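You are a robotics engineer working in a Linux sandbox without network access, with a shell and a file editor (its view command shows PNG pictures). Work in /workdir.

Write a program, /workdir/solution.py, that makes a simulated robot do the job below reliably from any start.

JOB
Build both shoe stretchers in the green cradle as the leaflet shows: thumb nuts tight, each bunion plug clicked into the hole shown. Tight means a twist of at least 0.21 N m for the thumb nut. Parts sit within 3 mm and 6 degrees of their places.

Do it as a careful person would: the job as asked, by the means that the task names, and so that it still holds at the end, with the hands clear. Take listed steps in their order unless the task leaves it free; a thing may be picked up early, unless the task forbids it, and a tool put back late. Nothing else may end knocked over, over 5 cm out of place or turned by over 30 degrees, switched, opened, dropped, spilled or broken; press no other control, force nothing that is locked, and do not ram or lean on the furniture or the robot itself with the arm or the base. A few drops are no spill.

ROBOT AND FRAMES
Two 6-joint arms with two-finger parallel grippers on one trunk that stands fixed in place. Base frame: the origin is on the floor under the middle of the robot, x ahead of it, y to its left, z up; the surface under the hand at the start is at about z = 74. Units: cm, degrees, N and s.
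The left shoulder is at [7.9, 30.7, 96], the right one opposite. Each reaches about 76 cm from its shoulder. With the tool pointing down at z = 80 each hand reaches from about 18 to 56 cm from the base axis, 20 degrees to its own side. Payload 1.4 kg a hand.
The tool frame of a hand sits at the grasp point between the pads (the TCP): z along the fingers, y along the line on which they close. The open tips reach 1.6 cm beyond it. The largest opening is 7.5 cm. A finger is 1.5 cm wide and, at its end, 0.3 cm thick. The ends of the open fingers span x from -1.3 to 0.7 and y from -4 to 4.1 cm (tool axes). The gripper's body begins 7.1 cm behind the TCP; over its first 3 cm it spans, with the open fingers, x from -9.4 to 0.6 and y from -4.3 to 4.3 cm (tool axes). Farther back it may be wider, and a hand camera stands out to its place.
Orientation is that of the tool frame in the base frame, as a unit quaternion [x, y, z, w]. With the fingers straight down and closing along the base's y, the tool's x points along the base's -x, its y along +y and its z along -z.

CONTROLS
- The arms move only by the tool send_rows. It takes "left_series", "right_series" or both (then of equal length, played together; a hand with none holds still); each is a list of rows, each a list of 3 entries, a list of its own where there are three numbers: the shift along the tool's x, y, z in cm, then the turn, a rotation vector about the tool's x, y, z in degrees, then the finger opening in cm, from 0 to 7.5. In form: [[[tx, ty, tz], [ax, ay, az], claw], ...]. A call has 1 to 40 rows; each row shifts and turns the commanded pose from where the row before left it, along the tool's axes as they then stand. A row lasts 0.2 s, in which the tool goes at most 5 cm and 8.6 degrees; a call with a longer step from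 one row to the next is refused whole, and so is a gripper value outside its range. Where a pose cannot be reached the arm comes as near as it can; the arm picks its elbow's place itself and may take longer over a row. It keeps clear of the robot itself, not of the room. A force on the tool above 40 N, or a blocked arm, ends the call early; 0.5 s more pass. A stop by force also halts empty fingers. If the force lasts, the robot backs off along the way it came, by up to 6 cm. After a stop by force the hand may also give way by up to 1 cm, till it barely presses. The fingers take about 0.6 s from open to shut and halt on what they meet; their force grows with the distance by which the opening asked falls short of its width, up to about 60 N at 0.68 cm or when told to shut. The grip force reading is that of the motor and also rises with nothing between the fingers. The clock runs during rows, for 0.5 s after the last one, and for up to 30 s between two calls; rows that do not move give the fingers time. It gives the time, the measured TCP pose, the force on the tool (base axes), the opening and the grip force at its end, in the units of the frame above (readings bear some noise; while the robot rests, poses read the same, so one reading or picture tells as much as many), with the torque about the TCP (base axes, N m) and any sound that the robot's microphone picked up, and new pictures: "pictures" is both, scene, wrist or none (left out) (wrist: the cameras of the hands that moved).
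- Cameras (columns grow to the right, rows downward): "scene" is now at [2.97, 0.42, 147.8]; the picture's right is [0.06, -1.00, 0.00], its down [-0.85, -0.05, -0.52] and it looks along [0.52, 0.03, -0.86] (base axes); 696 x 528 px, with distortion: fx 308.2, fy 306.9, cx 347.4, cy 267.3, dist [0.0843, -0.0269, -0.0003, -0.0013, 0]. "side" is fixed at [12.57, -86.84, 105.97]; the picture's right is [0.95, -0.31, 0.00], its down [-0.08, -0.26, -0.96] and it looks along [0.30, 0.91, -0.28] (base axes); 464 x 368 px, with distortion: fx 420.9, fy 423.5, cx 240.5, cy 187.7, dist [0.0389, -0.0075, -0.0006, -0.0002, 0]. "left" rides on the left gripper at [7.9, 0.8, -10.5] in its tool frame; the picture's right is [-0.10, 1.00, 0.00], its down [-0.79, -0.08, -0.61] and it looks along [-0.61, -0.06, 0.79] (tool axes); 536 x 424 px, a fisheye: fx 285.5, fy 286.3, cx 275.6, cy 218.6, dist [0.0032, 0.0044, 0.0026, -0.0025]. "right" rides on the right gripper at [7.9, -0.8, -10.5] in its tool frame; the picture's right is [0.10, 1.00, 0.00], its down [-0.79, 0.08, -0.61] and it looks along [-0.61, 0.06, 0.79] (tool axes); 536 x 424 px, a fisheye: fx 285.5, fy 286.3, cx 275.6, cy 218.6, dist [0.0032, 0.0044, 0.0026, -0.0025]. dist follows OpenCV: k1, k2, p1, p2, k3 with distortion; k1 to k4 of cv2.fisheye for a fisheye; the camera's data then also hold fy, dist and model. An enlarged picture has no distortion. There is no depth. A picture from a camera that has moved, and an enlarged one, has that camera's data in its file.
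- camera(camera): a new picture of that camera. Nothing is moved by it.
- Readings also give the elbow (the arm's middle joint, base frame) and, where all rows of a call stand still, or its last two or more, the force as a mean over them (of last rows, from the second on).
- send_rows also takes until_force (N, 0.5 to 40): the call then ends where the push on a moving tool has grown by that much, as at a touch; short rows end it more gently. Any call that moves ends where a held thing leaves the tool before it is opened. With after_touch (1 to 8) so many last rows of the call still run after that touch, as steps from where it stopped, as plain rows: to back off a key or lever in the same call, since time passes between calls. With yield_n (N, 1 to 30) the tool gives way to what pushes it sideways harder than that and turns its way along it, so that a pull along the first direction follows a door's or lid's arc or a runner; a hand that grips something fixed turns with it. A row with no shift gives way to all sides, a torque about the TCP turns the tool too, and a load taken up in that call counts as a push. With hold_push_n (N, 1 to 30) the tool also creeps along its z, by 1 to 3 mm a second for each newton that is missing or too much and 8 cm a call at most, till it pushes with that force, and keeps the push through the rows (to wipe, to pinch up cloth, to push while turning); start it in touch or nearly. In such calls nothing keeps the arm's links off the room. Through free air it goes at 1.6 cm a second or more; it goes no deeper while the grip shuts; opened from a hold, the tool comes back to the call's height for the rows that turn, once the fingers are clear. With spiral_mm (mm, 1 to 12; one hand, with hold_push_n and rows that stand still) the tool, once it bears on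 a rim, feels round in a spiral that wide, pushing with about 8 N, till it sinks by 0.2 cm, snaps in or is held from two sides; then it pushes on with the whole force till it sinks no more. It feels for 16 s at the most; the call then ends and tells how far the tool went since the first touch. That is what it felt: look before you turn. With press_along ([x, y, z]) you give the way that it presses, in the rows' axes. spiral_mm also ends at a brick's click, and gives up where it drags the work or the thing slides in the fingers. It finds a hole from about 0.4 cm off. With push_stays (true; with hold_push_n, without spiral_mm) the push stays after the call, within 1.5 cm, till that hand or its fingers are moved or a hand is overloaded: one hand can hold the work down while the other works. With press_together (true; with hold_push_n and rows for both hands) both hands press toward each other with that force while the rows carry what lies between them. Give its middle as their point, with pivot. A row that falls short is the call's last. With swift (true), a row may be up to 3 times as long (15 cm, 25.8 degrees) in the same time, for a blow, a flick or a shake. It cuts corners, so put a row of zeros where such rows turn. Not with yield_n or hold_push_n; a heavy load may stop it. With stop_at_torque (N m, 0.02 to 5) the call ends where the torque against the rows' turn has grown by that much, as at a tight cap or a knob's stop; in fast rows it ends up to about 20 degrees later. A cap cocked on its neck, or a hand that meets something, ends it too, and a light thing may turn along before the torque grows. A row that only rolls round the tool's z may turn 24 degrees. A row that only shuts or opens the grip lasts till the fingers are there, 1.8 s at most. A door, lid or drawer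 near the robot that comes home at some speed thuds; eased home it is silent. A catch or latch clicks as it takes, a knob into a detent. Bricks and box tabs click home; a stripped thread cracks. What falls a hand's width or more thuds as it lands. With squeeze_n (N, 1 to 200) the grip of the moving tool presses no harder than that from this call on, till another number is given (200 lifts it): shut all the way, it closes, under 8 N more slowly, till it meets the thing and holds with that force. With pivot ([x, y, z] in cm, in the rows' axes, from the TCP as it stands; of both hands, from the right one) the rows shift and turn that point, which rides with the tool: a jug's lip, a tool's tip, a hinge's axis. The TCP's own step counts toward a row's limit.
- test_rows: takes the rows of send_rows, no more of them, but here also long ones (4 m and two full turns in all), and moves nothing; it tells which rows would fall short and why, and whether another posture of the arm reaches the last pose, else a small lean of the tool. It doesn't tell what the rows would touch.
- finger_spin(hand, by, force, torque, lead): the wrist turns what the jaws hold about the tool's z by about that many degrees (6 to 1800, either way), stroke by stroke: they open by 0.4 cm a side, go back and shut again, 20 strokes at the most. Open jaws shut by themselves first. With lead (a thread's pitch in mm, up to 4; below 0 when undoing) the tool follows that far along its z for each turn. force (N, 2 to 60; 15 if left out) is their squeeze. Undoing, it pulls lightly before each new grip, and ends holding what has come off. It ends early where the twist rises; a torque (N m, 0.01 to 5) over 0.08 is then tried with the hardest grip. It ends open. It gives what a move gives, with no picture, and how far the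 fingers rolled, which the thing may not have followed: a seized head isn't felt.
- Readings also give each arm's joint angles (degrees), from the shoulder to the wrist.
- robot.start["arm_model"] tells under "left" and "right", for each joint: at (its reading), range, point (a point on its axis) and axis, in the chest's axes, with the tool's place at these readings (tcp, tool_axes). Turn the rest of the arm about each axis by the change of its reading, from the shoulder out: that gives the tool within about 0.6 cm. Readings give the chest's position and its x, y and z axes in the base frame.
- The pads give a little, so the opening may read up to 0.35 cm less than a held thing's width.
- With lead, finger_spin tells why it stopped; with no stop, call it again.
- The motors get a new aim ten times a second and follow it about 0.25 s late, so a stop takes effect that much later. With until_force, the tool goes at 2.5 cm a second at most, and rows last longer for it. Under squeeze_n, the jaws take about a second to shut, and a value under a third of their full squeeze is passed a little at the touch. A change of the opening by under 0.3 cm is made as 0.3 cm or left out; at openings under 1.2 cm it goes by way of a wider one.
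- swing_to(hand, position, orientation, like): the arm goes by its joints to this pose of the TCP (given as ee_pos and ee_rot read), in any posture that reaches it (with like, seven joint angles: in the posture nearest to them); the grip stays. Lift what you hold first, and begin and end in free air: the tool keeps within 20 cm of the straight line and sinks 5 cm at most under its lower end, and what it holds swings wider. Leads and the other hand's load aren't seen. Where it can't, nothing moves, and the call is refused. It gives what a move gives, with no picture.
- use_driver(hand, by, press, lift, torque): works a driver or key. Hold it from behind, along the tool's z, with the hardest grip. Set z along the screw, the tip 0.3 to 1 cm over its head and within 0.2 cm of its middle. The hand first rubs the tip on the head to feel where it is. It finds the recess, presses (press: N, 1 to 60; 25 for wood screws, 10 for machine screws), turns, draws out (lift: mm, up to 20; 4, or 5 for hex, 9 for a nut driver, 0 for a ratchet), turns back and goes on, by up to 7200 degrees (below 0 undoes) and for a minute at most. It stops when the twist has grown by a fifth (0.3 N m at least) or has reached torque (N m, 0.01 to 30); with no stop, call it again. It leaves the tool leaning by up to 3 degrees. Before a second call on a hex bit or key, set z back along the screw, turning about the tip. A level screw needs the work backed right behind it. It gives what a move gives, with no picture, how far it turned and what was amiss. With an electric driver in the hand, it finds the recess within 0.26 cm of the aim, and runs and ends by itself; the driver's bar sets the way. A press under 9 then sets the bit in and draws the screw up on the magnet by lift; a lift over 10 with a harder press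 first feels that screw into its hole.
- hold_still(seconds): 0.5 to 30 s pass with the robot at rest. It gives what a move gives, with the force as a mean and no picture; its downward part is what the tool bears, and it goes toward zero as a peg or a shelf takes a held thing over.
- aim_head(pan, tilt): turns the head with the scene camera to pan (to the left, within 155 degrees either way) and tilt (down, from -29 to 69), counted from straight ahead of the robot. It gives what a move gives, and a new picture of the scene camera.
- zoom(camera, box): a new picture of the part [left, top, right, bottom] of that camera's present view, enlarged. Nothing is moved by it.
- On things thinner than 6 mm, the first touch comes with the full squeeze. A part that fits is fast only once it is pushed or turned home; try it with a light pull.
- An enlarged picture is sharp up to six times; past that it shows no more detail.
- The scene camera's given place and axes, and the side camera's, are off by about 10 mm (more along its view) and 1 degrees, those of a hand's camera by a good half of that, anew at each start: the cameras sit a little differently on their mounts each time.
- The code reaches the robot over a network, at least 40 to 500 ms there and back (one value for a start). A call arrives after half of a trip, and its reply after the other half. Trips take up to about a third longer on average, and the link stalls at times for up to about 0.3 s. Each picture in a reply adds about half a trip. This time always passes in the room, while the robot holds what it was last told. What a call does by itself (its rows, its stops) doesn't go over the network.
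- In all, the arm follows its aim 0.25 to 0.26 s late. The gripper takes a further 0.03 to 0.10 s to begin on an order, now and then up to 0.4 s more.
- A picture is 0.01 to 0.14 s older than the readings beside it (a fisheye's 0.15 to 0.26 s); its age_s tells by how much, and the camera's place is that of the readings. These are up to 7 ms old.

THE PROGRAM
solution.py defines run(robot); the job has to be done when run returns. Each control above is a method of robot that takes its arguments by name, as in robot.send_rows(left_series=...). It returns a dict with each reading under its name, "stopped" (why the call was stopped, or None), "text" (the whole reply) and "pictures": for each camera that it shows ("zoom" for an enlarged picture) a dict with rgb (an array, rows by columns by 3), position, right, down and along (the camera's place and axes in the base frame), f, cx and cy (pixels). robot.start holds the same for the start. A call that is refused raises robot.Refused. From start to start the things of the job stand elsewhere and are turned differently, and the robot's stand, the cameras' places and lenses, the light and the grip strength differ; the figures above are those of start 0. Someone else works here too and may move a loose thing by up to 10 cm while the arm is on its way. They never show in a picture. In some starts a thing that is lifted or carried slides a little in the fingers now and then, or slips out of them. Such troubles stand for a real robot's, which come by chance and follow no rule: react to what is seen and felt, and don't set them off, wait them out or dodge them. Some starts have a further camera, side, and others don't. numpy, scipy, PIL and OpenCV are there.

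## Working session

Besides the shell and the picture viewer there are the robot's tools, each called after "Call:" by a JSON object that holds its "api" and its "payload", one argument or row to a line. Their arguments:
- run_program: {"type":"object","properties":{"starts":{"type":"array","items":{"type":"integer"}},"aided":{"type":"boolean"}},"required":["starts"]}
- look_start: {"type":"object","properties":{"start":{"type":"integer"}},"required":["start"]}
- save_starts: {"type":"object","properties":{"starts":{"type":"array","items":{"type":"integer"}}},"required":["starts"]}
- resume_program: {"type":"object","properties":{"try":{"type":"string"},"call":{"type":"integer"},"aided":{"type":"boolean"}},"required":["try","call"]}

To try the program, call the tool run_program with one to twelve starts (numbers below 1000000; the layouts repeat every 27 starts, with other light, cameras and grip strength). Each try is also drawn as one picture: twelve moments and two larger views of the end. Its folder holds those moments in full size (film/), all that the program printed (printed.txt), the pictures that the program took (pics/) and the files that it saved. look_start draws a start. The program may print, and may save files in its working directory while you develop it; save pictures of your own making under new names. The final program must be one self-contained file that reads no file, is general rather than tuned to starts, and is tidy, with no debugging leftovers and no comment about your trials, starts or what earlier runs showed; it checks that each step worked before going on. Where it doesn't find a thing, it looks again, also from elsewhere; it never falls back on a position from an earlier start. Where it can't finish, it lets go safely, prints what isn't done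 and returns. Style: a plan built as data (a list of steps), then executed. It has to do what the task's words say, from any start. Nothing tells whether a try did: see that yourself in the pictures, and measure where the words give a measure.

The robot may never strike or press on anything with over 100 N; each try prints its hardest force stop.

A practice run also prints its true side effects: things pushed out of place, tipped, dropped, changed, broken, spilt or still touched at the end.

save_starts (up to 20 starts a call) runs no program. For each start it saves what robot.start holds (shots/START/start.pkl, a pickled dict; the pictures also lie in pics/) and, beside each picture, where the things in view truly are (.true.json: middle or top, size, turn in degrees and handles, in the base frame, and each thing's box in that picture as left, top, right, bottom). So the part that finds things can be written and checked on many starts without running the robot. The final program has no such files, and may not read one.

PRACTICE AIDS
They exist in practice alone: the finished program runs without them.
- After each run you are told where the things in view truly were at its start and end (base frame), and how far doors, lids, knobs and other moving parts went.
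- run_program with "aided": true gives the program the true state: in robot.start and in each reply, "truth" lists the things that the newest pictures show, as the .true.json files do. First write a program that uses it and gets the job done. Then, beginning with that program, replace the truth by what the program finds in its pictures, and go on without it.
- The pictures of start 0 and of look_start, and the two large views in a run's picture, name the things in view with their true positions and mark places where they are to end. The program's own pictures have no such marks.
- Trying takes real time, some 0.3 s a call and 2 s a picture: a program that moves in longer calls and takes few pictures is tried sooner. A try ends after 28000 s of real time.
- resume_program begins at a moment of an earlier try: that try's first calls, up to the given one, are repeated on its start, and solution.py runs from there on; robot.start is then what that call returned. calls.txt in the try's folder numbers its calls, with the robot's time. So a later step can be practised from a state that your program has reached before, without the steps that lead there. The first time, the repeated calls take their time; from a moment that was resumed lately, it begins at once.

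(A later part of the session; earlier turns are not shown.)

```bash
cd /workdir && cat p/30* p/40*
```

```text
# ---------------------------------------------------------------------------------- vision

# How an outline of each material shows: weights on the step, from outside to inside, of
# log(R/G), log(G/B) and log brightness, and on the size of the brightness step whatever its sign.
CONTRAST = {
    'green': (-4, 0, 0, 0), 'board': (0, 5, 0, 0), 'metal': (2.5, -5, 0, 1), 'pin': (2, -4, 0, 1.5),
    'rod': (2, -3, 0, 0), 'cedar': (4, 0, 0, 0.5), 'beech': (2, 2, 0, 2.5), 'rack': (4, 0, -1, 0.5),
    'blue': (-1.2, -1.2, 0, 0), 'black': (0, -1, -1.3, 0), 'brass': (1, 2.5, 0, 0.3), 'hole': (0, 0, -2, 0),
    'rail': (0, 0, 0, 2.5), 'crease': (0, 0, 0, 2.5), 'finger': (0, 0, -1.3, 0),
}
PIXEL_NOISE = 2.
Outline = namedtuple('Outline', 'points pixels normals materials')


def tones(rgb):
    f = np.log(rgb + 8)
    return np.stack([f[..., 0] - f[..., 1], f[..., 1] - f[..., 2], f.mean(-1)], -1)


def sample(image, pixels):
    pixels = pixels.astype(np.float32)
    return cv2.remap(image, pixels[..., 0], pixels[..., 1], cv2.INTER_LINEAR, borderMode=cv2.BORDER_REPLICATE)


class Body:
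    """A shape at a pose that is known within a covariance."""

    def __init__(self, shape, T, cov=None, grow=-0.02):
        self.shape, self.T, self.cov, self.grow = shape, T, cov, grow
        self.match, self.shown = 0., 0


class View:
    """A picture, the pose of its camera and the parts of the hand that are in it."""

    def __init__(self, picture, to_bench=np.eye(4), scale=1.):
        u, _, v = np.linalg.svd(np.array([picture['right'], picture['down'], picture['along']], float).T)
        self.T = to_bench @ pose(u @ v, picture['position'])
        self.focal = np.array([picture['f'], picture.get('fy', picture['f'])]) * scale
        self.centre = (np.array([picture['cx'], picture['cy']]) + 0.5) * scale - 0.5
        self.model, self.dist = picture.get('model'), picture.get('dist')
        rgb = cv2.resize(np.asarray(picture['rgb'], np.float32), None, fx=scale, fy=scale, interpolation=cv2.INTER_AREA)
        self.rgb = cv2.GaussianBlur(rgb, (0, 0), 0.6)
        self.hand = []

    def project(self, points):
        P = (points - self.T[:3, 3]) @ self.T[:3, :3]
        x, y, z, k = P[..., 0], P[..., 1], P[..., 2], self.dist
        if self.model == 'fisheye':
            r = np.hypot(x, y) + 1e-9
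            t = np.minimum(np.arctan2(r, z), 1.7)
            s = t * t
            scale = t * (1 + s * (k[0] + s * (k[1] + s * (k[2] + s * k[3])))) / r
            return np.stack([x * scale, y * scale], -1) * self.focal + self.centre
        x, y = x / np.maximum(z, 0.1), y / np.maximum(z, 0.1)
        if self.model == 'radial':
            s = np.minimum(x * x + y * y, 2.2)
            g = 1 + s * (k[0] + s * (k[1] + s * k[4]))
            x, y = (x * g + 2 * k[2] * x * y + k[3] * (s + 2 * x * x), y * g + k[2] * (s + 2 * y * y) + 2 * k[3] * x * y)
        return np.stack([x, y], -1) * self.focal + self.centre

    def inside(self, pixels):
        ok = ((pixels > 3) & (pixels < np.array(self.rgb.shape[1::-1]) - 4)).all(-1)
        return ok & (np.linalg.norm(pixels - self.centre, axis=-1) < 285) if self.model == 'fisheye' else ok

    def box(self, points):
        """The least part of the picture that holds these points and has the picture's proportions."""
        pixels, size = self.project(points), np.array(self.rgb.shape[1::-1], float)
        low, high = np.clip(pixels.min(0), 0, size), np.clip(pixels.max(0), 0, size)
        half = size * np.clip(((high - low) / size).max(), 0.2, 0.7) / 2
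        middle = np.clip((low + high) / 2, half, size - half)
        return [int(v) for v in np.r_[middle - half, middle + half]]

    def clear(self, points, bodies):
        """Which points are hidden neither by the bodies nor by the hand."""
        ok = np.ones(len(points), bool)
        for body in [*self.hand, *bodies]:
            N = inverse(body.T)
            ok[ok] = ~body.shape.hides(apply(N, self.T[:3, 3]), apply(N, points[ok]), body.grow)
        return ok

    def outline(self, body):
        """The edge points of a body that face the camera, a few pixels apart."""
        s, R = body.shape, body.T[:3, :3]
        rays = apply(inverse(body.T), self.T[:3, 3]) - s.points
        front1, front2 = np.einsum('ij,ij->i', rays, s.face1) > 0, np.einsum('ij,ij->i', rays, s.face2) > 0
        rim = (front1 != front2) | s.flat
        i = np.flatnonzero(np.where(s.flat, front1, rim | (front1 & front2 & s.sharp)))
        points = apply(body.T, s.points[i])
        pixels = self.project(points)
        along = self.project(points + s.tangents[i] @ R.T) - pixels
        ok = self.inside(pixels)
        run = np.cumsum(ok * np.minimum((1 + s.flat[i]) * np.linalg.norm(along, axis=1) / 3, 1))
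        ok &= np.diff(np.floor(run), prepend=0) > 0
        i, points, pixels, along = i[ok], points[ok], pixels[ok], along[ok]
        normals = unit(np.c_[-along[:, 1], along[:, 0]])
        normals[((self.project(points + 0.01 * s.outward[i] @ R.T) - pixels) * normals).sum(1) < 0] *= -1
        return Outline(points, pixels, normals, np.where(rim[i], s.material[i], 'crease'))

    def edges(self, line, reach):
        """Along each normal of an outline: the offsets of the likeliest edges and how well they suit."""
        steps = np.arange(-reach - 3, reach + 4)
        rays = line.pixels[:, None] + steps[:, None] * line.normals[:, None]
        aside = (line.normals[:, ::-1] * [-1, 1])[:, None]
        profile = sum(sample(self.rgb, rays + k * aside) for k in (-1, 0, 1)) / 3
        slope = np.linalg.norm(profile[:, 2:] - profile[:, :-2], axis=2)
        before, here, after = slope[:, 1:-3], slope[:, 2:-2], slope[:, 3:-1]
        F = tones(profile)
        step = (F[:, :-6] + F[:, 1:-5] - F[:, 5:-1] - F[:, 6:]) / 2
        weights = np.array([CONTRAST[m] for m in line.materials])
        suit = (step * weights[:, None, :3]).sum(2) + np.abs(step[..., 2]) * weights[:, 3:]
        suit = np.where((here > before) & (here >= after), np.clip(suit - 0.1, 0, 1) * here / (here + 8), 0)
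        offsets = steps[3:-3] + 0.5 * (after - before) / np.maximum(2 * here - before - after, 1e-6)
        best = np.argsort(-suit, 1)[:, :4]
        return np.take_along_axis(offsets, best, 1), np.take_along_axis(suit, best, 1)

    def gradient(self, line):
        """How far each point moves along its normal, in pixels, for a shift along each bench axis."""
        return np.stack([((self.project(line.points + 1e-3 * e) - line.pixels) * line.normals).sum(1) * 1e3
                         for e in (X, Y, Z)], 1)


def search(J, offsets, suit, reach):
    """The parameters, each of unit spread, that lay the most outline points on edges."""
    pick = RANDOM.permutation(len(J))[:250]
    J, offsets, suit = J[pick], offsets[pick], suit[pick]
    grid, n = np.arange(-reach - 1, reach + 1.1, 0.5), J.shape[1]
    mean, best, spread = np.zeros(n), np.zeros(n), np.eye(n)
    for width in np.geomspace(max(reach / 6, 1.2), 1, 6):
        table = (suit[:, None] * np.exp(-0.5 * ((grid[:, None] - offsets[:, None]) / width) ** 2)).max(2)
        table[:, [0, -1]] = 0
        tries = np.vstack([best, mean + RANDOM.standard_normal((600, n)) @ spread.T])
        at = np.clip(np.round((tries @ J.T + reach + 1) * 2), 0, len(grid) - 1).astype(int)
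        score = table[np.arange(len(J)), at].sum(1) * 60 / max(len(J), 60) - 0.25 * (tries ** 2).sum(1)
        top = tries[np.argsort(-score)[:25]]
        best, mean = top[0], (top.mean(0) + top[0]) / 2
        spread = np.linalg.cholesky(1.5 * np.cov(top.T) + 1e-3 * np.eye(n))
    return best


def root(cov):
    values, vectors = np.linalg.eigh(cov)
    return vectors * np.sqrt(np.maximum(values, 0))


def align(views, bodies, others=(), eye=None, held=None):
    """Moves the bodies, within their covariances, till their outlines lie on the edges in the views.

    The others only hide things. The eye is a body that carries the camera, the hand and the held
    body along; it is moved as well. Sets each body's cov, match (0 to 1) and shown (points in view).
    """
    movers = [b for b in (*bodies, eye) if b is not None and b.cov is not None]
    blocks = {b: slice(6 * i, 6 * i + 6) for i, b in enumerate(movers)}
    priors = {b: (b.T, root(b.cov)) for b in movers}
    riders = [(r, inverse(eye.T) @ r.T) for v in views for r in (v, *v.hand, held) if r] if eye else []
    z = np.zeros(6 * len(movers))

    def place():
        for b, (T, spread) in priors.items():
            b.T = nudge(T, spread @ z[blocks[b]])
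        for rider, T in riders:
            rider.T = nudge(eye.T @ T, priors[held][1] @ z[blocks[held]]) if rider is held else eye.T @ T

    def measure(chosen, span):
        rows = []
        for view in views:
            lines = [view.outline(b) for b in chosen]
            ok = view.clear(np.vstack([line.points for line in lines]), [*bodies, *others])
            for b, line, keep in zip(chosen, lines, np.split(ok, np.cumsum([len(line.points) for line in lines]))):
                if keep.sum() >= 4:
                    line = Outline(*[column[keep] for column in line])
                    g, J = view.gradient(line), np.zeros((keep.sum(), len(z)))
                    for mover, sign in ((b, 1), (None if b is held else eye, -1)):
                        if mover in blocks:
                            lever = np.cross(line.points - mover.T[:3, 3], g)
                            J[:, blocks[mover]] = sign * np.c_[g, lever] @ priors[mover][1]
                    rows.append((b, view, line, J))
        if not rows:
            return None
        J = np.vstack([row[3] for row in rows])
        reach = 4 if span is None else int(np.clip(3 * np.percentile(np.linalg.norm(J[:, span], axis=1), 80) + 2, 4, 50))
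        offsets, suit = map(np.vstack, zip(*[view.edges(line, reach) for _, view, line, _ in rows]))
        return J, offsets, suit, reach, np.concatenate([[bodies.index(row[0])] * len(row[3]) for row in rows])

    vague = [b for b in bodies if b.cov is not None and b.cov[0, 0] + b.cov[1, 1] > 0.12 ** 2]
    for mover in [eye] * (eye is not None) + vague:
        chosen = [b for b in bodies if b is not held and b not in vague] if mover is eye else [mover]
        for scale in (1., 0.3):
            seen = measure(chosen, blocks[mover]) if chosen else None
            if seen is None or seen[3] <= 4:
                break
            J, offsets, suit, reach, _ = seen
            z[blocks[mover]] += scale * search(scale * J[:, blocks[mover]], offsets, suit, reach)
            place()
            if reach < 12:
                break
    info, weight, owner = np.eye(len(z)), np.zeros(0), np.zeros(0)
    for widths in ((2.5, 2, 1.5, 1.2), (1.2, 1, 1, 1)):
        seen = measure(bodies, None)
        if seen is None:
            break
        J, offsets, suit, _, owner = seen
        dz = np.zeros(len(z))
        for width in widths:
            votes = suit * np.exp(-0.5 * ((offsets - (J @ dz)[:, None]) / width) ** 2)
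            total = votes.sum(1)
            aim, weight = (votes * offsets).sum(1) / (total + 1e-12), total / (total + 0.15)
            info = J.T @ (J * weight[:, None]) / PIXEL_NOISE ** 2 + np.eye(len(z))
            dz = np.linalg.solve(info, J.T @ (weight * aim) / PIXEL_NOISE ** 2 - z)
        z += dz
        place()
    posterior = np.linalg.inv(info)
    for b, (_, spread) in priors.items():
        b.cov = spread @ posterior[blocks[b], blocks[b]] @ spread.T
    for i, b in enumerate(bodies):
        b.shown = int((owner == i).sum())
        b.match = weight[owner == i].mean() if b.shown else 0.


# ---------------------------------------------------------------------------------- arms

JOINTS = [0, 1, 3, 4, 5, 6]
LEAST_BEND = 28 * DEG
PLAY = np.array([0.22, 0.09, 0.07, 0.06, 0.09, 0.09]) * DEG      # half the backlash of each joint
FRICTION = np.array([0.27, 0.65, 0.55, 0.45, 0.4, 0.4]) * DEG    # how far each joint trails its aim
SCATTER = np.array([0.1, 0.3, 0.3, 0.17, 0.13, 0.12]) * DEG      # how far off it ends a small move
STIFFNESS = np.array([8000, 8000, 8000, 1000, 1000, 1000])       # N cm for each radian
# Spreads of the errors of an arm: its foot, joint zeros, sag, joint scales, backlash, the links,
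# the camera's mount, and what is left over near one posture, at the joints and at the tool.
FLAWS = np.r_[[1.] * 3, [1. * DEG] * 3, [1.7 * DEG] * 6, [0.5 * DEG] * 6, [0.6 * DEG] * 6, [0.05 * DEG] * 6,
              [0.15 * DEG] * 15, [0.5] * 3, [0.5 * DEG] * 3, [0.07 * DEG] * 6, [0.05] * 3, [0.12 * DEG] * 3]


class Chain:
    """The geometry of one arm, as its motors count it."""

    def __init__(self, model, chest):
        self.q0, self.limits = np.array(model['at'])[JOINTS] * DEG, np.array(model['range'])[JOINTS] * DEG
        self.points = apply(chest, np.array(model['point'])[JOINTS])
        self.axes = unit(np.array(model['axis'])[JOINTS]) @ chest[:3, :3].T
        u, _, v = np.linalg.svd(np.array(model['tool_axes']).T)
        self.T0 = chest @ pose(u @ v, model['tcp'])
        foot, shoulder, elbow, wrist, across, roll = self.points
        crossing = roll + self.axes[5] * ((across - roll) @ self.axes[5])
        self.crossing = apply(inverse(self.T0), crossing)
        self.shoulder = np.hypot(*(shoulder - foot)[:2]), shoulder[2]
        self.links = np.linalg.norm(elbow - shoulder), np.linalg.norm(wrist - elbow)
        self.wrist = np.linalg.norm(crossing - wrist)
        self.zero, self.signs = np.zeros(6), np.ones(6)
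        self.signs = np.sign(self.solve(self.forward(self.q0 + 0.01)[0]) - self.solve(self.T0))
        self.zero = self.q0 - self.solve(self.T0)

    def forward(self, q):
        """The tool's pose, its Jacobian and the frames of the links, each with its origin on its joint."""
        T, links = np.eye(4), []
        for R, point in zip(turn(self.axes * (q - self.q0)[:, None]), self.points):
            T = T @ pose(R, point - R @ point)
            links.append(pose(T[:3, :3], apply(T, point)))
        links, T = np.array(links), T @ self.T0
        axes = (links[:, :3, :3] @ self.axes[..., None])[..., 0]
        return T, np.vstack([np.cross(axes, T[:3, 3] - links[:, :3, 3]).T, axes.T]), links

    def solve(self, T):
        """Joint angles for any array of poses; the elbow comes out straight where they are too far."""
        x, a = T[..., :3, 0], T[..., :3, 2]
        W = T[..., :3, :3] @ self.crossing + T[..., :3, 3]
        dx, dy = W[..., 0] - self.points[0, 0], W[..., 1] - self.points[0, 1]
        bearing = np.arctan2(dy, dx)
        c, s = np.cos(bearing), np.sin(bearing)
        pitch = np.arctan2(a[..., 0] * c + a[..., 1] * s, -a[..., 2])
        cp, sp = np.cos(pitch), np.sin(pitch)
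        ahead = np.stack([c * cp, s * cp, sp], -1)
        roll = np.arctan2((x * np.cross(a, ahead)).sum(-1), -(x * ahead).sum(-1))
        r = np.hypot(dx, dy) - self.shoulder[0] - self.wrist * sp
        h = W[..., 2] - self.shoulder[1] + self.wrist * cp
        upper, lower = self.links
        bend = np.arccos(np.clip((r * r + h * h - upper ** 2 - lower ** 2) / (2 * upper * lower), -1, 1))
        rise = np.arctan2(h, r) + np.arctan2(lower * np.sin(bend), upper + lower * np.cos(bend))
        side = np.arcsin(np.clip(a[..., 1] * c - a[..., 0] * s, -1, 1))
        return np.stack([-bearing, -rise, bend, rise - bend - pitch, side, roll], -1) * self.signs + self.zero

    def slack(self, q):
        """How well the joints keep from their ends, and the elbow from being too straight to hold still."""
        ends = np.minimum(q - self.limits[:, 0], self.limits[:, 1] - q).min(-1)
        return np.minimum(2 * ends - 4 * DEG, q[..., 2] - self.zero[2] - LEAST_BEND) / DEG


class Arm:
    """One arm. It learns from pictures where its tool truly is, and leads its joints against their friction."""

    def __init__(self, robot, name):
        self.robot, self.name, self.side, self.to_bench = robot, name, 1 if name == 'left' else -1, np.eye(4)
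        self.chain = self.geometry()
        self.flaws, self.cov = np.zeros(len(FLAWS)), np.diag(FLAWS ** 2)
        self.q, self.play = self.chain.q0, np.zeros(6)
        self.bias, self.friction = np.zeros(6), FRICTION.copy()
        self.aim, self.claw, self.held, self.snaps = None, robot.start[name + '_gripper_width'], None, 0
        self.read(robot.start)
        self.camera = inverse(self.read_pose) @ View(robot.start['pictures'][name]).T
        self.mount, self.mount_cov, self.seeming = np.eye(4), doubt(0.45, 0.45, 0.5, 0.5), np.eye(4)

    def geometry(self):
        start = self.robot.start
        chest = pose(np.array(start['chest axes']).T, start['chest position'])
        return Chain(start['arm_model'][self.name], self.to_bench @ chest)

    def refer_to(self, to_bench):
        self.to_bench = to_bench
        self.chain = self.geometry()

    def read(self, reply, path=()):
        """Takes over the readings of a reply; the path tells from which side each joint came."""
        self.reply, self.width = reply, reply[self.name + '_gripper_width']
        R = Rotation.from_quat(reply[self.name + '_ee_rot']).as_matrix()
        self.read_pose = self.to_bench @ pose(R, reply[self.name + '_ee_pos'])
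        q = np.array(reply[self.name + '_joint angles'])[JOINTS] * DEG
        T, J, _ = self.chain.forward(q)
        weights = np.r_[[0.04 * DEG / 0.015] * 3, [1.] * 3] ** 2
        q = q + np.linalg.solve(J.T @ (J * weights[:, None]) + np.eye(6), J.T @ (weights * between(T, self.read_pose)))
        steps = np.diff([self.q, *path, q], axis=0)
        if len(path):
            steps = np.vstack([steps[:-2], steps[-2:].sum(0)]) if len(path) == 1 else steps[:-1]
        for step in steps:
            self.play = np.clip(self.play - step / PLAY, -1, 1)
        moved = np.linalg.norm(q - self.q)
        keep = np.r_[np.ones(len(FLAWS) - 12), [np.exp(-moved / (3 * DEG))] * 6, [np.exp(-moved / (25 * DEG))] * 6]
        self.flaws = self.flaws * keep
        self.cov = self.cov * np.outer(keep, keep) + np.diag((1 - keep ** 2) * FLAWS ** 2)
        self.q = q

    def model(self, q, play):
        """The true pose of the tool at these motor angles, its Jacobian, and how the flaws bear on it."""
        T, J, links = self.chain.forward(q)
        T = T @ self.mount
        lever = np.cross(T[:3, 3] - 10 * T[:3, 2] - links[:, :3, 3], -Z) / 30
        tilts = [carry(L[:3, 3], T[:3, 3])[:, 3:] @ L[:3, :3] for L in links[:5]]
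        effect = np.hstack([carry(links[0, :3, 3], T[:3, 3]), J, J * (lever * J[3:].T).sum(1), J * (q - self.chain.q0),
                            J * play, *tilts, np.kron(np.eye(2), T[:3, :3]), J, np.eye(6)])
        return nudge(T, effect @ self.flaws + J @ (PLAY * play)), J, effect

    def tool(self):
        return self.model(self.q, self.play)[0]

    def tool_cov(self):
        effect = self.model(self.q, self.play)[2]
        return effect @ self.cov @ effect.T

    def learn(self, T, cov):
        """Takes in that the tool was seen at T, within cov."""
        expected, _, effect = self.model(self.q, self.play)
        prior = effect @ self.cov @ effect.T
        gain = self.cov @ effect.T @ np.linalg.inv(prior)
        self.cov = self.cov - gain @ (prior - cov) @ gain.T
        for _ in range(3):
            self.flaws = self.flaws + gain @ between(self.tool(), T)

    def rough_joints(self, tools):
        """Nearly the joint angles for an array of true tool poses."""
        foot = shift(*self.chain.points[0])
        return self.chain.solve(foot @ inverse(nudge(foot, self.flaws[:6])) @ tools) - self.flaws[6:12]

    def joints(self, T, play=np.zeros(6)):
        """The motor angles that bring the tool truly to T."""
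        q = self.rough_joints(T)
        for _ in range(10):
            if self.chain.slack(q) < -18:
                break
            now, J, _ = self.model(q, play)
            step = np.linalg.solve(J, between(now, T))
            q = q + step * min(1, 0.2 / (np.abs(step).max() + 1e-9))
            if np.abs(step).max() < 1e-4 and self.chain.slack(q) > -10:
                return q
        raise Trouble(f'the {self.name} arm does not reach that far')

    def reset(self, q=None):
        """Sets the commanded pose afresh, by default to where the arm stands, which takes any push off it."""
        self.aim = self.q + self.bias if q is None else q
        T = inverse(self.to_bench) @ self.chain.forward(self.aim)[0]
        self.read(self.robot.swing_to(hand=self.name, position=T[:3, 3].tolist(), like=np.insert(self.aim / DEG, 2, 0).tolist(),
                                      orientation=Rotation.from_matrix(T[:3, :3]).as_quat().tolist()))

    def send(self, aims, claw=None, path=(), **options):
        """Commands these motor angles, one for each row. Returns why the call was stopped, if it was."""
        self.claw = self.claw if claw is None else float(np.clip(claw, 0, 7.5))
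        rows, T = [], self.chain.forward(self.aim)[0]
        for aim in aims:
            first, goal = self.aim, self.chain.forward(aim)[0]
            step = between(T, goal)
            parts = int(max(np.linalg.norm(step[:3]) / 4.5, np.linalg.norm(step[3:]) / (8 * DEG))) + 1
            for k in range(1, parts + 1):
                after = goal if k == parts else self.chain.forward(first + (aim - first) * k / parts)[0]
                row = inverse(T) @ after
                rows.append([row[:3, 3].tolist(), (rotvec(row[:3, :3]) / DEG).tolist(), self.claw])
                T = after
            self.aim = aim
        for k in range(0, len(rows), 40):
            reply = self.robot.send_rows(**{self.name + '_series': rows[k:k + 40]}, **options)
            self.snaps += 'snap' in reply['text']
            if reply['stopped']:
                break
        self.read(reply, () if reply['stopped'] else path)
        if reply['stopped']:
            self.aim = None
        return reply['stopped']

    def follow(self, path, claw=None, free=True, torque=None):
        """Takes the links through these joint angles, each motor leading by its friction and backlash.

        From a move through free air the arm also learns how much lead it needs. Given a torque, it
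        stops where it meets that much, and tells whether it did.
        """
        if self.aim is None:
            self.reset()
        before, last, aims = self.q, self.q + PLAY * self.play, []
        way, aim = np.zeros(6), self.aim
        for q in path:
            moving = np.abs(q - last) > 0.04 * DEG
            way, last = np.where(moving, np.sign(q - last), way), np.where(moving, q, last)
            aim = np.where(way != 0, q + self.bias + way * (self.friction + PLAY), aim)
            aims.append(aim)
        stopped = self.send([*aims, aim], claw, path, **({'stop_at_torque': torque} if torque else {}))
        if stopped and not (torque and 'torque' in stopped):
            raise Trouble(f'the {self.name} arm stopped: {stopped}')
        if not free:
            return bool(stopped)
        surprise = np.clip(self.aim - self.q - self.bias - way * self.friction, -DEG, DEG) * np.abs(way)
        stuck = (self.q - before) * way < 0.03 * DEG if len(path) == 1 else np.zeros(6, bool)
        surprise = np.where(stuck, way * np.maximum(surprise * way, 0.2 * DEG), surprise)
        self.bias = np.clip(self.bias + 0.35 * surprise, -2.5 * DEG, 2.5 * DEG)
        self.friction = np.clip(self.friction + 0.25 * surprise * way, 0.5 * FRICTION, 2 * FRICTION)

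    def line(self, A, B, step=1.5):
        """Joint angles along the straight way from one tool pose to another."""
        twist = between(A, B)
        count = int(max(np.linalg.norm(twist[:3]) / step, np.linalg.norm(twist[3:]) / (6 * DEG))) + 1
        return [self.joints(nudge(A, twist * k / count)) for k in range(1, count + 1)]

    def move(self, T, claw=None, step=1.5, free=True):
        self.follow(self.line(self.tool(), T, step), claw, free)

    def settle(self, T, seats, height):
        """Holds the hand so far over T that sinking brings the seats, points in the tool frame, exactly there.

        Each joint that moves adds its own scatter, so only those are moved that are worth it. The joints
        of the wrist stick on small steps, so they take a run-up, from the side that lifts the seats.
        """
        subsets = [np.flatnonzero([k >> j & 1 for j in range(6)]) for k in range(1, 64)]
        for tried in range(10):
            now, J, _ = self.model(self.q, self.play)
            maps = [carry(now[:3, 3], seat)[:3] for seat in apply(now, seats)]
            rise = np.mean(maps, 0)[2]
            landed = np.eye(6) - np.outer(J[:, 1], rise) / (rise @ J[:, 1])
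            W = np.vstack([*[m[:2] @ landed / (0.055 * len(maps) ** 0.5) for m in maps],
                           landed[3:] / ([[1.6], [1.6], [6]] * np.array(DEG)), rise / 0.4])
            miss, A = W @ between(now, T), W @ J
            miss[-1] += height / 0.4
            if miss @ miss < 1.2 + 0.15 * tried:
                return
            noise, options = (A ** 2).sum(0) * SCATTER ** 2, []
            for some in subsets:
                step = np.zeros(6)
                step[some] = np.linalg.solve(A[:, some].T @ A[:, some] + np.eye(len(some)) / (4 * DEG) ** 2, A[:, some].T @ miss)
                step[np.abs(step) < 0.045 * DEG] = 0
                if step.any():
                    options.append((((miss - A @ step) ** 2).sum() + 0.6 * noise[step != 0].sum(), step))
            if options:
                step = min(options, key=lambda option: option[0])[1]
                goal = self.q + PLAY * self.play + step
                run_up = np.where((step != 0) & (np.arange(6) > 2), np.sign(rise @ J) * 2.2 * DEG, 0)
                self.follow([goal + run_up] * 2 * int(run_up.any()) + [goal])

    def sink(self, depth, point):
        """Lowers a point of the tool frame by turning the shoulder alone, so that no other joint adds its scatter."""
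        now, J, _ = self.model(self.q, self.play)
        rate = carry(now[:3, 3], apply(now, point))[2] @ J[:, 1]
        steps = np.linspace(0, -depth / rate, int(depth / 0.2) + 2)[1:]
        self.follow([self.q + PLAY * self.play + step * np.eye(6)[1] for step in steps], free=False)

    def push(self, force, point):
        """Bears straight down for a moment at a point of the tool frame.

        Each motor leads by just the torque that this takes, so that the hand neither slides nor turns.
        """
        if self.aim is None:
            self.reset()
        now, J, _ = self.model(self.q, self.play)
        lead = -force * carry(now[:3, 3], apply(now, point))[2] @ J / STIFFNESS
        return self.send([self.aim + share * lead for share in (0.15, 0.3, 0.5, 0.7, 0.85, 1, 1, 1, 0.7, 0.4, 0.15, 0, 0)])

    def grip(self, claw, squeeze=None, wait=1):
        """Opens or shuts the fingers while the arm stays where it is."""
        if self.aim is None:
            self.reset()
        self.send([self.aim] * wait, claw, **({'squeeze_n': squeeze} if squeeze else {}))

    def picture(self, box=None):
        """A view from the hand's camera, posed by the arm's model."""
        if box:
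            return self.pose_view(View(self.robot.zoom(camera=self.name, box=box)['pictures']['zoom'], scale=0.5))
        return self.pose_view(View(self.robot.camera(camera=self.name)['pictures'][self.name]))

    def fingers(self, tool):
        return [Body(shape, tool @ shift(0, side * self.width / 2, 0)) for side, shape in FINGERS.items()]

    def pose_view(self, view):
        tool = self.tool()
        view.T = tool @ inverse(self.mount) @ self.camera
        view.hand = [*self.fingers(tool @ self.seeming), Body(PALM, tool @ self.seeming)]
        for body in view.hand:
            body.grow = 0.12
        return view

    def find_mount(self, view):
        """Works out how the camera sits on the hand from where the fingers are in a view just taken."""
        view.T, view.hand = inverse(self.mount) @ self.camera, []
        eye = Body(None, view.T, self.mount_cov)
        align([view], self.fingers(np.eye(4)), eye=eye)
        self.mount, self.mount_cov = self.camera @ inverse(eye.T), eye.cov + doubt(0.03, 0.03, 0.05, 0.05)
        self.pose_view(view)


    def lengthen(self, by):
        """Takes in that the fingers reach so much farther than they seem to, along the camera's line of sight."""
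        sight = FINGERTIPS - (inverse(self.mount) @ self.camera)[:3, 3]
        step = pose(p=sight * by / sight[2] + 0.1 * X)
        self.mount, self.seeming = self.mount @ step, inverse(step)
```

```bash
cd /workdir && cat p/50* p/60*
```

```text
# ---------------------------------------------------------------------------------- the parts and the hand

def hand_points():
    """Points on the hand: place in the tool frame, side of the finger that carries it (or 0), and coarseness."""
    rings, rows = np.array(FINGER_RINGS), []
    for z in (1.58, 1.45, 1., 0.5, 0., -0.5, -1.05, -1.8, -2.7, -3.6, -4.2, -4.8, -5.8):
        x0, x1, y0, y1 = [np.interp(-z, -rings[:, 0], rings[:, k]) for k in range(1, 5)]
        x0, x1, coarse = x0 - 0.17, x1 + 0.15, int(z < -1.1)
        xs = np.linspace(x0, x1, int((x1 - x0) / (0.5 + 0.7 * coarse)) + 2)
        rows += [(x, side * y, z, side, coarse) for side in (1, -1) for x, y in [(x0, y0), (x1, y0), *zip(xs, [y1] * len(xs))]]
    rim = [(x, y) for x in np.linspace(-9, 0.5, 7) for y in np.linspace(-4.4, 4.4, 7) if x in (-9, 0.5) or abs(y) > 4]
    rows += [(x, y, z, 0, 2) for x, y in rim for z in (-6.6, -8.8)]
    rows += [(-4.4 + 3 * np.cos(a), 3 * np.sin(a), z, 0, 2) for a in np.arange(8) * np.pi / 4 for z in (-11, -14, -17, -20)]
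    rows += [(x, 0, -12, 0, 2) for x in np.arange(0, 8, 1.5)]
    rows += [(x, y, z, 0, 2) for x, z in ((7.4, -11.9), (8.9, -10.4), (10.7, -12.2), (9.2, -13.6)) for y in (-1.7, 0, 1.7)]
    rows = np.array(rows)
    return rows[:, :3], rows[:, 3:4] * Y / 2, rows[:, 4].astype(int)


HAND, HAND_SPREAD, HAND_GRAIN = hand_points()
Grip = namedtuple('Grip', 'tool middle width opening cost')


class Kind:
    """One sort of part: its shape and colour, and how it can lie, be held and be put in.

    rests: the part's directions that can point up, the usual one first; stages: those to put it down on.
    holds: middle of the grip, closing axis, width, finger clearance and cost. The fingers may come from
    any side around the closing axis. seats: the points that must meet their counterparts; gap: how high
    over its place the part stays if they miss; slide: how high over it the hand may leave it to slide home.
    A round part is the same all round its z axis.
    """

    def __init__(self, name, shape, colour, rests, stages, holds, squeeze, seats, gap, anchor=None, round=False, slide=0.):
        self.name, self.shape, self.colour, self.squeeze, self.round = name, shape, colour, squeeze, round
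        self.seats, self.gap, self.slide = np.array(seats, float), gap, slide
        self.rests, self.stages = [[upright(unit(np.array(up, float))) for up in ups] for ups in (rests, stages)]
        self.anchor = shape.middle if anchor is None else np.array(anchor)
        self.hull = shape.points[np.unique(np.round(shape.points / 0.8), axis=0, return_index=True)[1]]
        self.grips = []
        for middle, axis, width, room, cost in holds:
            y = np.array(axis, float)
            start = unit(np.cross(np.cross(y, -Z), y)) if abs(y[2]) < 0.9 else X
            for sign in (1,) if round and abs(y[2]) < 0.9 else (1, -1):
                for z in turn(np.arange(0, 360, 5 if round else 10)[:, None] * DEG * y) @ start:
                    for pad, shallow in (((0.15, 0, 1.15), 0.4), ((0., 0, 0.7), 0.)):
                        tool = pose(np.c_[np.cross(sign * y, z), sign * y, z], middle) @ pose(p=-np.array(pad))
                        if shape.distance(apply(tool, (HAND + HAND_SPREAD * width)[HAND_GRAIN == 2])).min() > 0.4:
                            self.grips.append(Grip(tool, np.array(middle), width, min(width + 2 * room, 7.5), cost + shallow))
        self.tools = np.array([g.tool for g in self.grips])

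    def height(self, R):
        """How high the part's origin is over flat ground when it is turned by R."""
        return -(self.shape.corners @ R[2]).min()

    def alike(self, T, step=15):
        """All poses that cannot be told from T; a round part's first one has its y axis level."""
        if not self.round:
            return T[None]
        level = T @ pose(turn(np.arctan2(T[2, 1], T[2, 0]) * Z))
        return level @ pose(spins(step))

    def nearest(self, T, U):
        """Of the poses that cannot be told from T, the one that is turned most like U."""
        M = T[:3, :3].T @ U[:3, :3]
        return T @ pose(turn(np.arctan2(M[1, 0] - M[0, 1], M[0, 0] + M[1, 1]) * Z)) if self.round else T


def tilts(*degrees):
    return [(np.sin(a * DEG), 0, np.cos(a * DEG)) for a in degrees]


def toe_kind(side, wood):
    holds = [((x, -0.015 * side, 1.5), Y, 3.57, 0.45, cost) for x, cost in ((-0.4, 0.), (1.2, 0.5))]
    holds.append(((-4.6, -0.15 * side, 2.5), Y, 3.32, 0.5, 2.))
    holds.append(((0.2, -0.4 * side, 1.34), Z, 2.68, 0.7, 2.))
    return Kind(f"{'left' if side > 0 else 'right'} {wood} toe half", toe_shape(side, wood), wood,
                [Z, Y, -Y, (-0.1, 0, -1)], [Z, side * Y], holds, 40,
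                [(TOE_HOLES[i][0], -HOLE_LINE * side, 0) for i in (1, 3)], 3.2, slide=0.6)


def heel_kind(wood):
    holds = [((0.8, 0, 1.4), Y, 5.39, 0.8, 0.), ((0.05, 0, 1.4), X, 6.3, 0.6, 1.), ((0.9, 0, 1.4), Z, 2.8, 0.7, 2.)]
    return Kind(f'{wood} heel block', heel_shape(wood), wood, [Z, -Z, Y, -Y, -X], [Z, Y, -Y, -X], holds, 40,
                [(0, 0, 0), (2.1, 0, 0)], 4.2)


def plug_kind(name, r, colour, rests):
    holds = [((0, 0, 0.5), Y, 2 * r, 0.55, 0.), ((0, 0, 0.8), Y, 2 * r, 0.55, 0.2), ((0, 0, 0.3), Z, 2.2, 0.6, 3.)]
    return Kind(name, plug_shape(r, colour), colour, rests, [X], holds, 25, [(0, 0, -0.8)], 0.8, (0, 0, 0.62), True, 0.15)


SPINDLE = Kind('spindle', spindle_shape(), 'black', [Z, (0, 1, 0.3), (0, -1, 0.3), (0.14, 0, -1)], [Z],
               [((x, 0, 1.4), Y, 0.66, 1., cost) for x, cost in ((-1., 0.), (-3., 1.5), (1., 1.5))], 60,
               [(-8.45, 0, 0), (8., 0, 0)], 0.55, (-14, 0, 1.4))
TOES = {(wood, side): toe_kind(side, wood) for wood in ('beech', 'cedar') for side in (1, -1)}
HEELS = {wood: heel_kind(wood) for wood in ('beech', 'cedar')}
NUT = Kind('thumb nut', nut_shape(), 'brass', tilts(0, 41, 90, 180), [Z, X],
           [((0, 0, 0.2), Y, 2.78, 0.6, 0.), ((0, 0, 0), Z, 1.8, 0.6, 2.)], 30, [(0, 0, -0.9)], 1.4, (0, 0, 0.27), True, 0.5)
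SMALL_PLUG = plug_kind('small bunion plug', 0.8, 'blue', tilts(90, 0, 52, 152, 180))
LARGE_PLUG = plug_kind('large bunion plug', 1.15, 'black', tilts(0, 39, 90, 160, 180))

# ---------------------------------------------------------------------------------- the scene

TABLE_TOP = 74.                                         # in the robot's base frame
WORK_AREA = (-22.5, 34., -58., 48.)                     # where loose parts can lie
NEIGHBOURS = [((9.5, 60, -90, -50), 1.5), ((8, 60, -90, -75), 14.)]     # the things of the job next door
PLATFORM = ((-20, 16.8, -42, 42), 90.5)                 # under the shoulders, in the robot's base frame
GOOD_MATCH = 0.42
RESTING = doubt(0.03, 0, 0, 0.3)


class Part(Body):
    """A part that has been seen. It is loose, or held, or seated at its place in the job."""

    def __init__(self, kind, T, cov):
        super().__init__(kind.shape, T, cov)
        self.kind, self.seated, self.barred = kind, False, []
        self.grip = self.grasp = self.in_hand = self.origin = None

    @property
    def middle(self):
        return apply(self.T, self.shape.middle)

    def take_up(self, tool, grip):
        """Notes how the part comes to sit in the hand, whose pads centre and square it as they shut."""
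        T = self.kind.nearest(inverse(tool) @ self.T, inverse(grip.tool))
        R = turn(np.cross(T[:3, :3] @ grip.tool[:3, 1], Y)) @ T[:3, :3]
        self.grip, self.origin = grip, tool @ T
        self.grasp = self.in_hand = pose(R, apply(T, grip.middle) * (1, 0, 1) - R @ grip.middle)

    def play(self, tool, slide, twist):
        """The covariance of the held part's pose, if it can slide and twist so much between the pads."""
        A = carry(apply(self.T, self.grip.middle), self.T[:3, 3]) @ np.kron(np.eye(2), tool[:3, :3])
        return A @ np.diag(np.r_[slide, 0.05, slide, twist * DEG * np.array([0.6, 1, 0.6])] ** 2) @ A.T


def rectangle(x0, x1, y0, y1, z):
    return np.array([(x0, y0, z), (x1, y0, z), (x1, y1, z), (x0, y1, z)], float)


class Relief:
    """The height of whatever stands at each place, in several maps that are grown by a margin."""
    MARGINS = (0., 0.12, 0.27, 0.45, 0.7, 1., 1.4)
    ORIGIN, SCALE = np.array([-62., -95.]), 10

    def __init__(self, pieces):
        self.maps = np.full((len(self.MARGINS), 1250, 1750), TABLE, np.float32)
        for piece in sorted(pieces, key=lambda piece: piece[:, 2].max()):
            rim = cv2.convexHull(np.round(self.cell(piece)[:, ::-1] * 8).astype(np.int32))
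            for margin, layer in zip(self.MARGINS, self.maps):
                cv2.fillConvexPoly(layer, rim, float(piece[:, 2].max()), shift=3)
                if margin:
                    cv2.polylines(layer, [rim], True, float(piece[:, 2].max()), int(round(2 * margin * self.SCALE)), shift=3)

    def cell(self, points):
        return (points[..., :2] - self.ORIGIN) * self.SCALE

    def height(self, points, layer=0):
        cell = np.clip(self.cell(points) + 0.5, 0, np.array(self.maps.shape[1:]) - 1).astype(int)
        return self.maps[layer, cell[..., 0], cell[..., 1]]

    def crowding(self, tools, opening):
        """A cost for how close the hand comes to things at each of these poses; infinite where it touches."""
        local = HAND + HAND_SPREAD * np.reshape(opening, (-1, 1, 1))
        points = local @ np.swapaxes(tools[:, :3, :3], 1, 2) + tools[:, None, :3, 3]
        layer, above = np.array([1, 2, 4])[HAND_GRAIN], np.array([0.08, 0.3, 0.5])[HAND_GRAIN]
        cost = np.zeros(len(tools))
        for extra, price in enumerate((np.inf, 2.5, 0.7)):
            gaps = points[..., 2] - self.height(points, layer + extra) - above * (1 + 0.6 * extra)
            cost += np.where(gaps.min(1) < 0, price, 0)
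        return cost


def pieces_of(body):
    return [apply(body.T, piece) for piece in body.shape.pieces]


def board_tones(view):
    """The picture's tones, less those of the bare board in it."""
    if not hasattr(view, 'tones'):
        spots = np.array([(x, side * y, 0.) for x in range(-16, 17, 2) for y in range(14, 38, 2) for side in (1, -1)])
        spots = spots[view.inside(view.project(spots))]
        spots = spots[view.clear(spots, [])]
        view.tones = tones(view.rgb)
        view.tones -= np.median(sample(view.tones, view.project(spots)[None])[0], 0) if len(spots) > 8 else (0.15, 0.32, 5.)
    return view.tones


def coloured(view, colour):
    """Where in the picture a thing of this colour may be."""
    red, yellow, light = np.moveaxis(board_tones(view), 2, 0)
    if colour == 'beech':
        edges = np.hypot(cv2.Sobel(light, -1, 1, 0), cv2.Sobel(light, -1, 0, 1)) > 0.3
        wood = (np.abs(red - 0.04) < 0.13) & (np.abs(yellow) < 0.22)
        size = max(3, int(3 * view.focal[0] / view.T[2, 3]))
        return cv2.blur((edges & wood).astype(np.float32), (size, size)) * cv2.blur(wood.astype(np.float32), (5, 5)) > 0.02
    return {'blue': (red < -0.4) & (yellow < -0.55), 'black': (light < -0.7) & (yellow < -0.12) & (np.abs(red + 0.14) < 0.2),
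            'brass': (yellow > 0.25) & (red < 0.3), 'cedar': (red > 0.24) & (yellow < 0.4), 'paper': light > -0.3}[colour]


def edge_maps(view, materials, size):
    """For each material and each of twelve directions: how well an edge within size pixels suits."""
    F = board_tones(view)
    dx, dy = cv2.Sobel(F, -1, 1, 0) * 0.4, cv2.Sobel(F, -1, 0, 1) * 0.4
    maps = []
    for material in materials:
        weights = np.array(CONTRAST[material], np.float32)
        gx, gy = -dx @ weights[:3], -dy @ weights[:3]
        for a in np.arange(12) * np.pi / 6:
            c, s = np.float32(np.cos(a)), np.float32(np.sin(a))
            suit = c * gx + s * gy - 0.7 * np.abs(c * gy - s * gx)
            suit += weights[3] * (np.abs(c * dx[..., 2] + s * dy[..., 2]) - 0.7 * np.abs(c * dy[..., 2] - s * dx[..., 2]))
            maps.append(cv2.blur(cv2.dilate(np.clip(suit - 0.05, 0, 0.5), np.ones((size, size))), (size, size)))
    return np.reshape(maps, (len(materials), 12, *F.shape[:2]))


def likely_poses(view, shape, anchor, rotations, seeds, spacing, count):
    """Of all these rotations with the anchor at any of the seeds, the few whose outline suits the picture best."""
    materials = sorted({*shape.material, 'crease'})
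    size = int(1.5 * spacing * view.focal[0] / np.linalg.norm(seeds.mean(0) - view.T[:3, 3])) | 1
    maps, found = edge_maps(view, materials, size), []
    tiles = np.unique(np.floor(seeds[:, :2] / 14), axis=0, return_inverse=True)[1].ravel()
    for tile in range(tiles.max() + 1):
        here = seeds[tiles == tile]
        middle = here[np.argmin(np.linalg.norm(here - here.mean(0), axis=1))]
        for R in rotations:
            line = view.outline(Body(shape, pose(R, middle - R @ anchor)))
            if len(line.points) < 8:
                continue
            points, _, normals, kinds = [column[::len(line.points) // 90 + 1] for column in line]
            pixels = view.project(points - middle + here[:, None])
            inside = view.inside(pixels)
            u, v = np.moveaxis(np.where(inside[..., None], pixels + 0.5, 0).astype(int), 2, 0)
            way = np.round(np.arctan2(normals[:, 1], normals[:, 0]) * 6 / np.pi).astype(int) % 12
            scores = (maps[np.searchsorted(materials, kinds), way, v, u] * inside).mean(1)
            found += [(scores[k], pose(R, here[k] - R @ anchor)) for k in np.argsort(-scores)[:4]]
    chosen = []
    for _, T in sorted(found, key=lambda item: -item[0]):
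        gaps = [(np.linalg.norm(apply(T, anchor) - apply(U, anchor)), np.linalg.norm(T[:3, :3] - U[:3, :3])) for U in chosen]
        near = [turned for gap, turned in gaps if gap < 1.6]
        if len(near) < 3 and all(turned > 0.8 for turned in near):
            chosen.append(T)
            if len(chosen) == count:
                break
    return chosen


def silhouette_test(view, middle):
    """Learns the colours of a round part and its surroundings. Gives a test of how much of it a body covers."""
    patch = np.stack(np.meshgrid(*[np.linspace(-2.3, 2.3, 47)] * 2), -1)
    centre, scale = view.project(middle), view.focal[0] / np.linalg.norm(middle - view.T[:3, 3])
    F, r = tones(sample(view.rgb, centre + patch * scale)) * (1, 1, 0.45), np.linalg.norm(patch, axis=-1)
    own, other = [np.sort(np.linalg.norm(F[:, :, None] - F[where][::3], axis=-1), -1)[..., :4].mean(-1)
                  for where in (r < 0.55, r > 2.)]
    likeness = np.clip(2 * (other - own) / (other + own + 0.02), -1, 1)

    def cover(body):
        mask = np.zeros((188, 188), np.uint8)
        for piece in pieces_of(body):
            corners = (view.project(piece) - centre) / scale * 40 + 93.5
            cv2.fillConvexPoly(mask, cv2.convexHull(np.round(corners * 8).astype(np.int32)), 255, shift=3)
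        return (cv2.resize(mask, (47, 47), interpolation=cv2.INTER_AREA) * likeness).sum() / 25500
    return cover


class Scene:
    """What is known of the bench and of the parts on it."""

    def __init__(self, to_bench):
        self.bench, self.leaflet, self.parts = Body(BENCH, np.eye(4)), None, []
        self.ground = Relief(pieces_of(self.bench))
        self.fixed = pieces_of(self.bench) + [rectangle(*box, top) for box, top in NEIGHBOURS]
        self.fixed.append(apply(to_bench, rectangle(*PLATFORM[0], PLATFORM[1])))

    def bodies(self):
        return [self.bench, *self.parts]

    def relief(self, without=None):
        sheet = [apply(self.leaflet.T, rectangle(x, x + 1, -21.2, 21.2, 0.4)) for x in range(30)] if self.leaflet else []
        return Relief(self.fixed + sheet + [piece for part in self.parts if part is not without for piece in pieces_of(part)])

    def find_leaflet(self, view):
        seeds = np.array([(x, y, TABLE) for x in np.arange(18, 34, 1.) for y in np.arange(-22, 22, 1.)])
        rotations = turn(np.arange(-16, 17, 2)[:, None] * DEG * Z) @ turn(-63.5 * DEG * Y)
        sheets = [Body(LEAFLET, T, doubt(0.6, 0.1, 0.7, 2)) for T in likely_poses(view, LEAFLET, np.zeros(3), rotations, seeds, 1., 4)]
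        for sheet in sheets:
            align([view], [sheet])
        self.leaflet = max(sheets, key=lambda sheet: sheet.match)

    def others(self, part):
        return [body for body in self.bodies() if body is not part]

    def lay(self, part, views):
        """Sets a part flat on the ground if the pictures bear that out, which makes its pose surer."""
        kind, R = part.kind, part.T[:3, :3]
        if kind.round:
            return self.orient(part, views)
        up = max((rest[2] for rest in kind.rests), key=lambda up: up @ R[2])
        flat = upright(R @ up) @ R
        floor = self.ground.height(part.middle)
        trial = Part(kind, pose(flat, part.middle - flat @ kind.shape.middle), doubt(0.1, 0.01, 0.2, 4))
        trial.T[2, 3] = floor + kind.height(flat)
        corners = apply(trial.T, kind.hull)
        if (R @ up)[2] > np.cos(25 * DEG) and (corners[:, 2] - self.ground.height(corners)).min() > -0.3:
            align(views, [trial], self.others(part))
            if trial.match > part.match - 0.025:
                part.T, part.cov, part.match = trial.T, trial.cov, trial.match

    def orient(self, part, views):
        """Works out which way a round part points, trying how it can rest on the ground or lean on something."""
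        kind, middle, others = part.kind, apply(part.T, part.kind.anchor), self.others(part)
        ring = middle + rectangle(-0.7, 0.7, -0.7, 0.7, 0.2)
        views = [view for view in views if view.inside(view.project(ring)).all() and view.clear(ring, others[1:]).all()]
        views = sorted(views, key=lambda view: np.linalg.norm(middle - view.T[:3, 3]) / view.focal[0])[:3]
        tests, ranked = [silhouette_test(view, middle) for view in views], []

        def cover(body):
            return np.mean([test(body) for test in tests])

        leaning = [upright(np.array(up)) for up in tilts(20, 55, 90, 125, 160)]
        for k, rest in enumerate(kind.rests + leaning if views else []):
            resting, trials = k < len(kind.rests), []
            for R in spins(360 if abs(rest[2, 2]) > 0.999 else 30) @ rest:
                T = pose(R, middle - R @ kind.anchor)
                corners = apply(T, kind.shape.corners)
                drop = (corners[:, 2] - self.ground.height(corners)).min() * resting
                if abs(drop) < 0.6:
                    trials.append(Part(kind, shift(0, 0, -drop) @ T, doubt(0.2, 0.02, 1, 15) if resting else doubt(0.2, 0.2, 12, 12)))
            for trial in sorted(trials, key=cover)[-2:]:
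                align(views, [trial], others)
                ranked.append((trial.match + 0.4 * cover(trial) + 0.1 * resting + 0.04 * (k == 0), trial))
        if ranked:
            best = max(ranked, key=lambda item: item[0])[1]
            part.T, part.cov, part.match, part.shown = best.T, best.cov, best.match, best.shown

    def candidates(self, kind, view, views, unusual):
        """Parts of this kind that show in the view and are not known yet, each fitted to all the views."""
        mask, spacing = coloured(view, kind.colour), 0.35 if kind.round else 0.7
        x0, x1, y0, y1 = WORK_AREA
        grid = np.stack(np.meshgrid(np.arange(x0, x1, spacing), np.arange(y0, y1, spacing), 0.), -1).reshape(-1, 3)
        rests = kind.rests if kind.round else kind.rests[1:] if unusual else kind.rests[:1]
        hiders = [Body(b.shape, b.T, grow=0.25) for b in self.parts + [self.leaflet] if b]
        anchor_height = np.mean([kind.height(R) + R[2] @ kind.anchor for R in rests])
        seeds = grid + (self.ground.height(grid) + anchor_height)[:, None] * Z
        pixels = view.project(seeds)
        inside = view.inside(pixels)
        seeds, (u, v) = seeds[inside], np.round(pixels[inside]).astype(int).T
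        seeds = seeds[cv2.erode(mask.astype(np.uint8), np.ones((3, 3)))[v, u] > 0]
        seeds = seeds[view.clear(seeds, hiders)]
        if len(seeds) < 3:
            return []
        yaws = spins(30 if kind.round else 5 if kind is SPINDLE else 10)
        rotations = [yaw @ R for R in rests for yaw in (yaws[:1] if kind.round and abs(R[2, 2]) > 0.99 else yaws)]
        found = []
        for T in likely_poses(view, kind.shape, kind.anchor, rotations, seeds, spacing, 12 if kind.round else 6):
            part = Part(kind, T, doubt(0.3, 0.3, 14, 14) if kind.round else doubt(0.5, 0.25, 3, 4))
            prior = part.cov
            align([view], [part], self.bodies())
            if part.match > 0.7 * GOOD_MATCH:
                part.cov = prior
                align(views, [part], self.bodies())
                found.append(part)
        return [part for part in found if part.match > (GOOD_MATCH if kind is SPINDLE else 0.55) and part.shown > 15 * kind.shape.radius ** 0.7]

    def forget(self, views):
        """Strikes out the loose parts that are no longer where they were, and returns them."""
        gone = []
        for part in [part for part in self.parts if not part.seated]:
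            trial = Part(part.kind, part.T, doubt(0.15, 0.1, 1, 1))
            align(views, [trial], self.others(part))
            if trial.shown > 15 * part.shape.radius ** 0.7 and trial.match < 0.8 * GOOD_MATCH:
                gone.append(part)
        self.parts = [part for part in self.parts if part not in gone]
        return gone

    def find(self, wanted, views, unusual=False, fresh=None):
        """Adds parts that the fresh views show, till there are as many of each kind as wanted says."""
        def lacks(kind):
            return sum(part.kind is kind for part in self.parts) < wanted[kind]

        for view in fresh or views:
            for colour in ('cedar', 'blue', 'brass', 'black', 'beech'):
                found = [part for kind in wanted if kind.colour == colour and lacks(kind) and not (unusual and kind.round)
                         for part in self.candidates(kind, view, views, unusual)]
                for part in sorted(found, key=lambda part: -part.match - 0.02 * part.shape.radius):
                    points = apply(part.T, part.kind.hull)
                    if lacks(part.kind) and all((other.shape.distance(apply(inverse(other.T), points)) < 0).mean() < 0.08
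                                                for other in self.parts):
                        self.lay(part, views)
                        self.parts.append(part)
        return [kind for kind in wanted if lacks(kind)]
```

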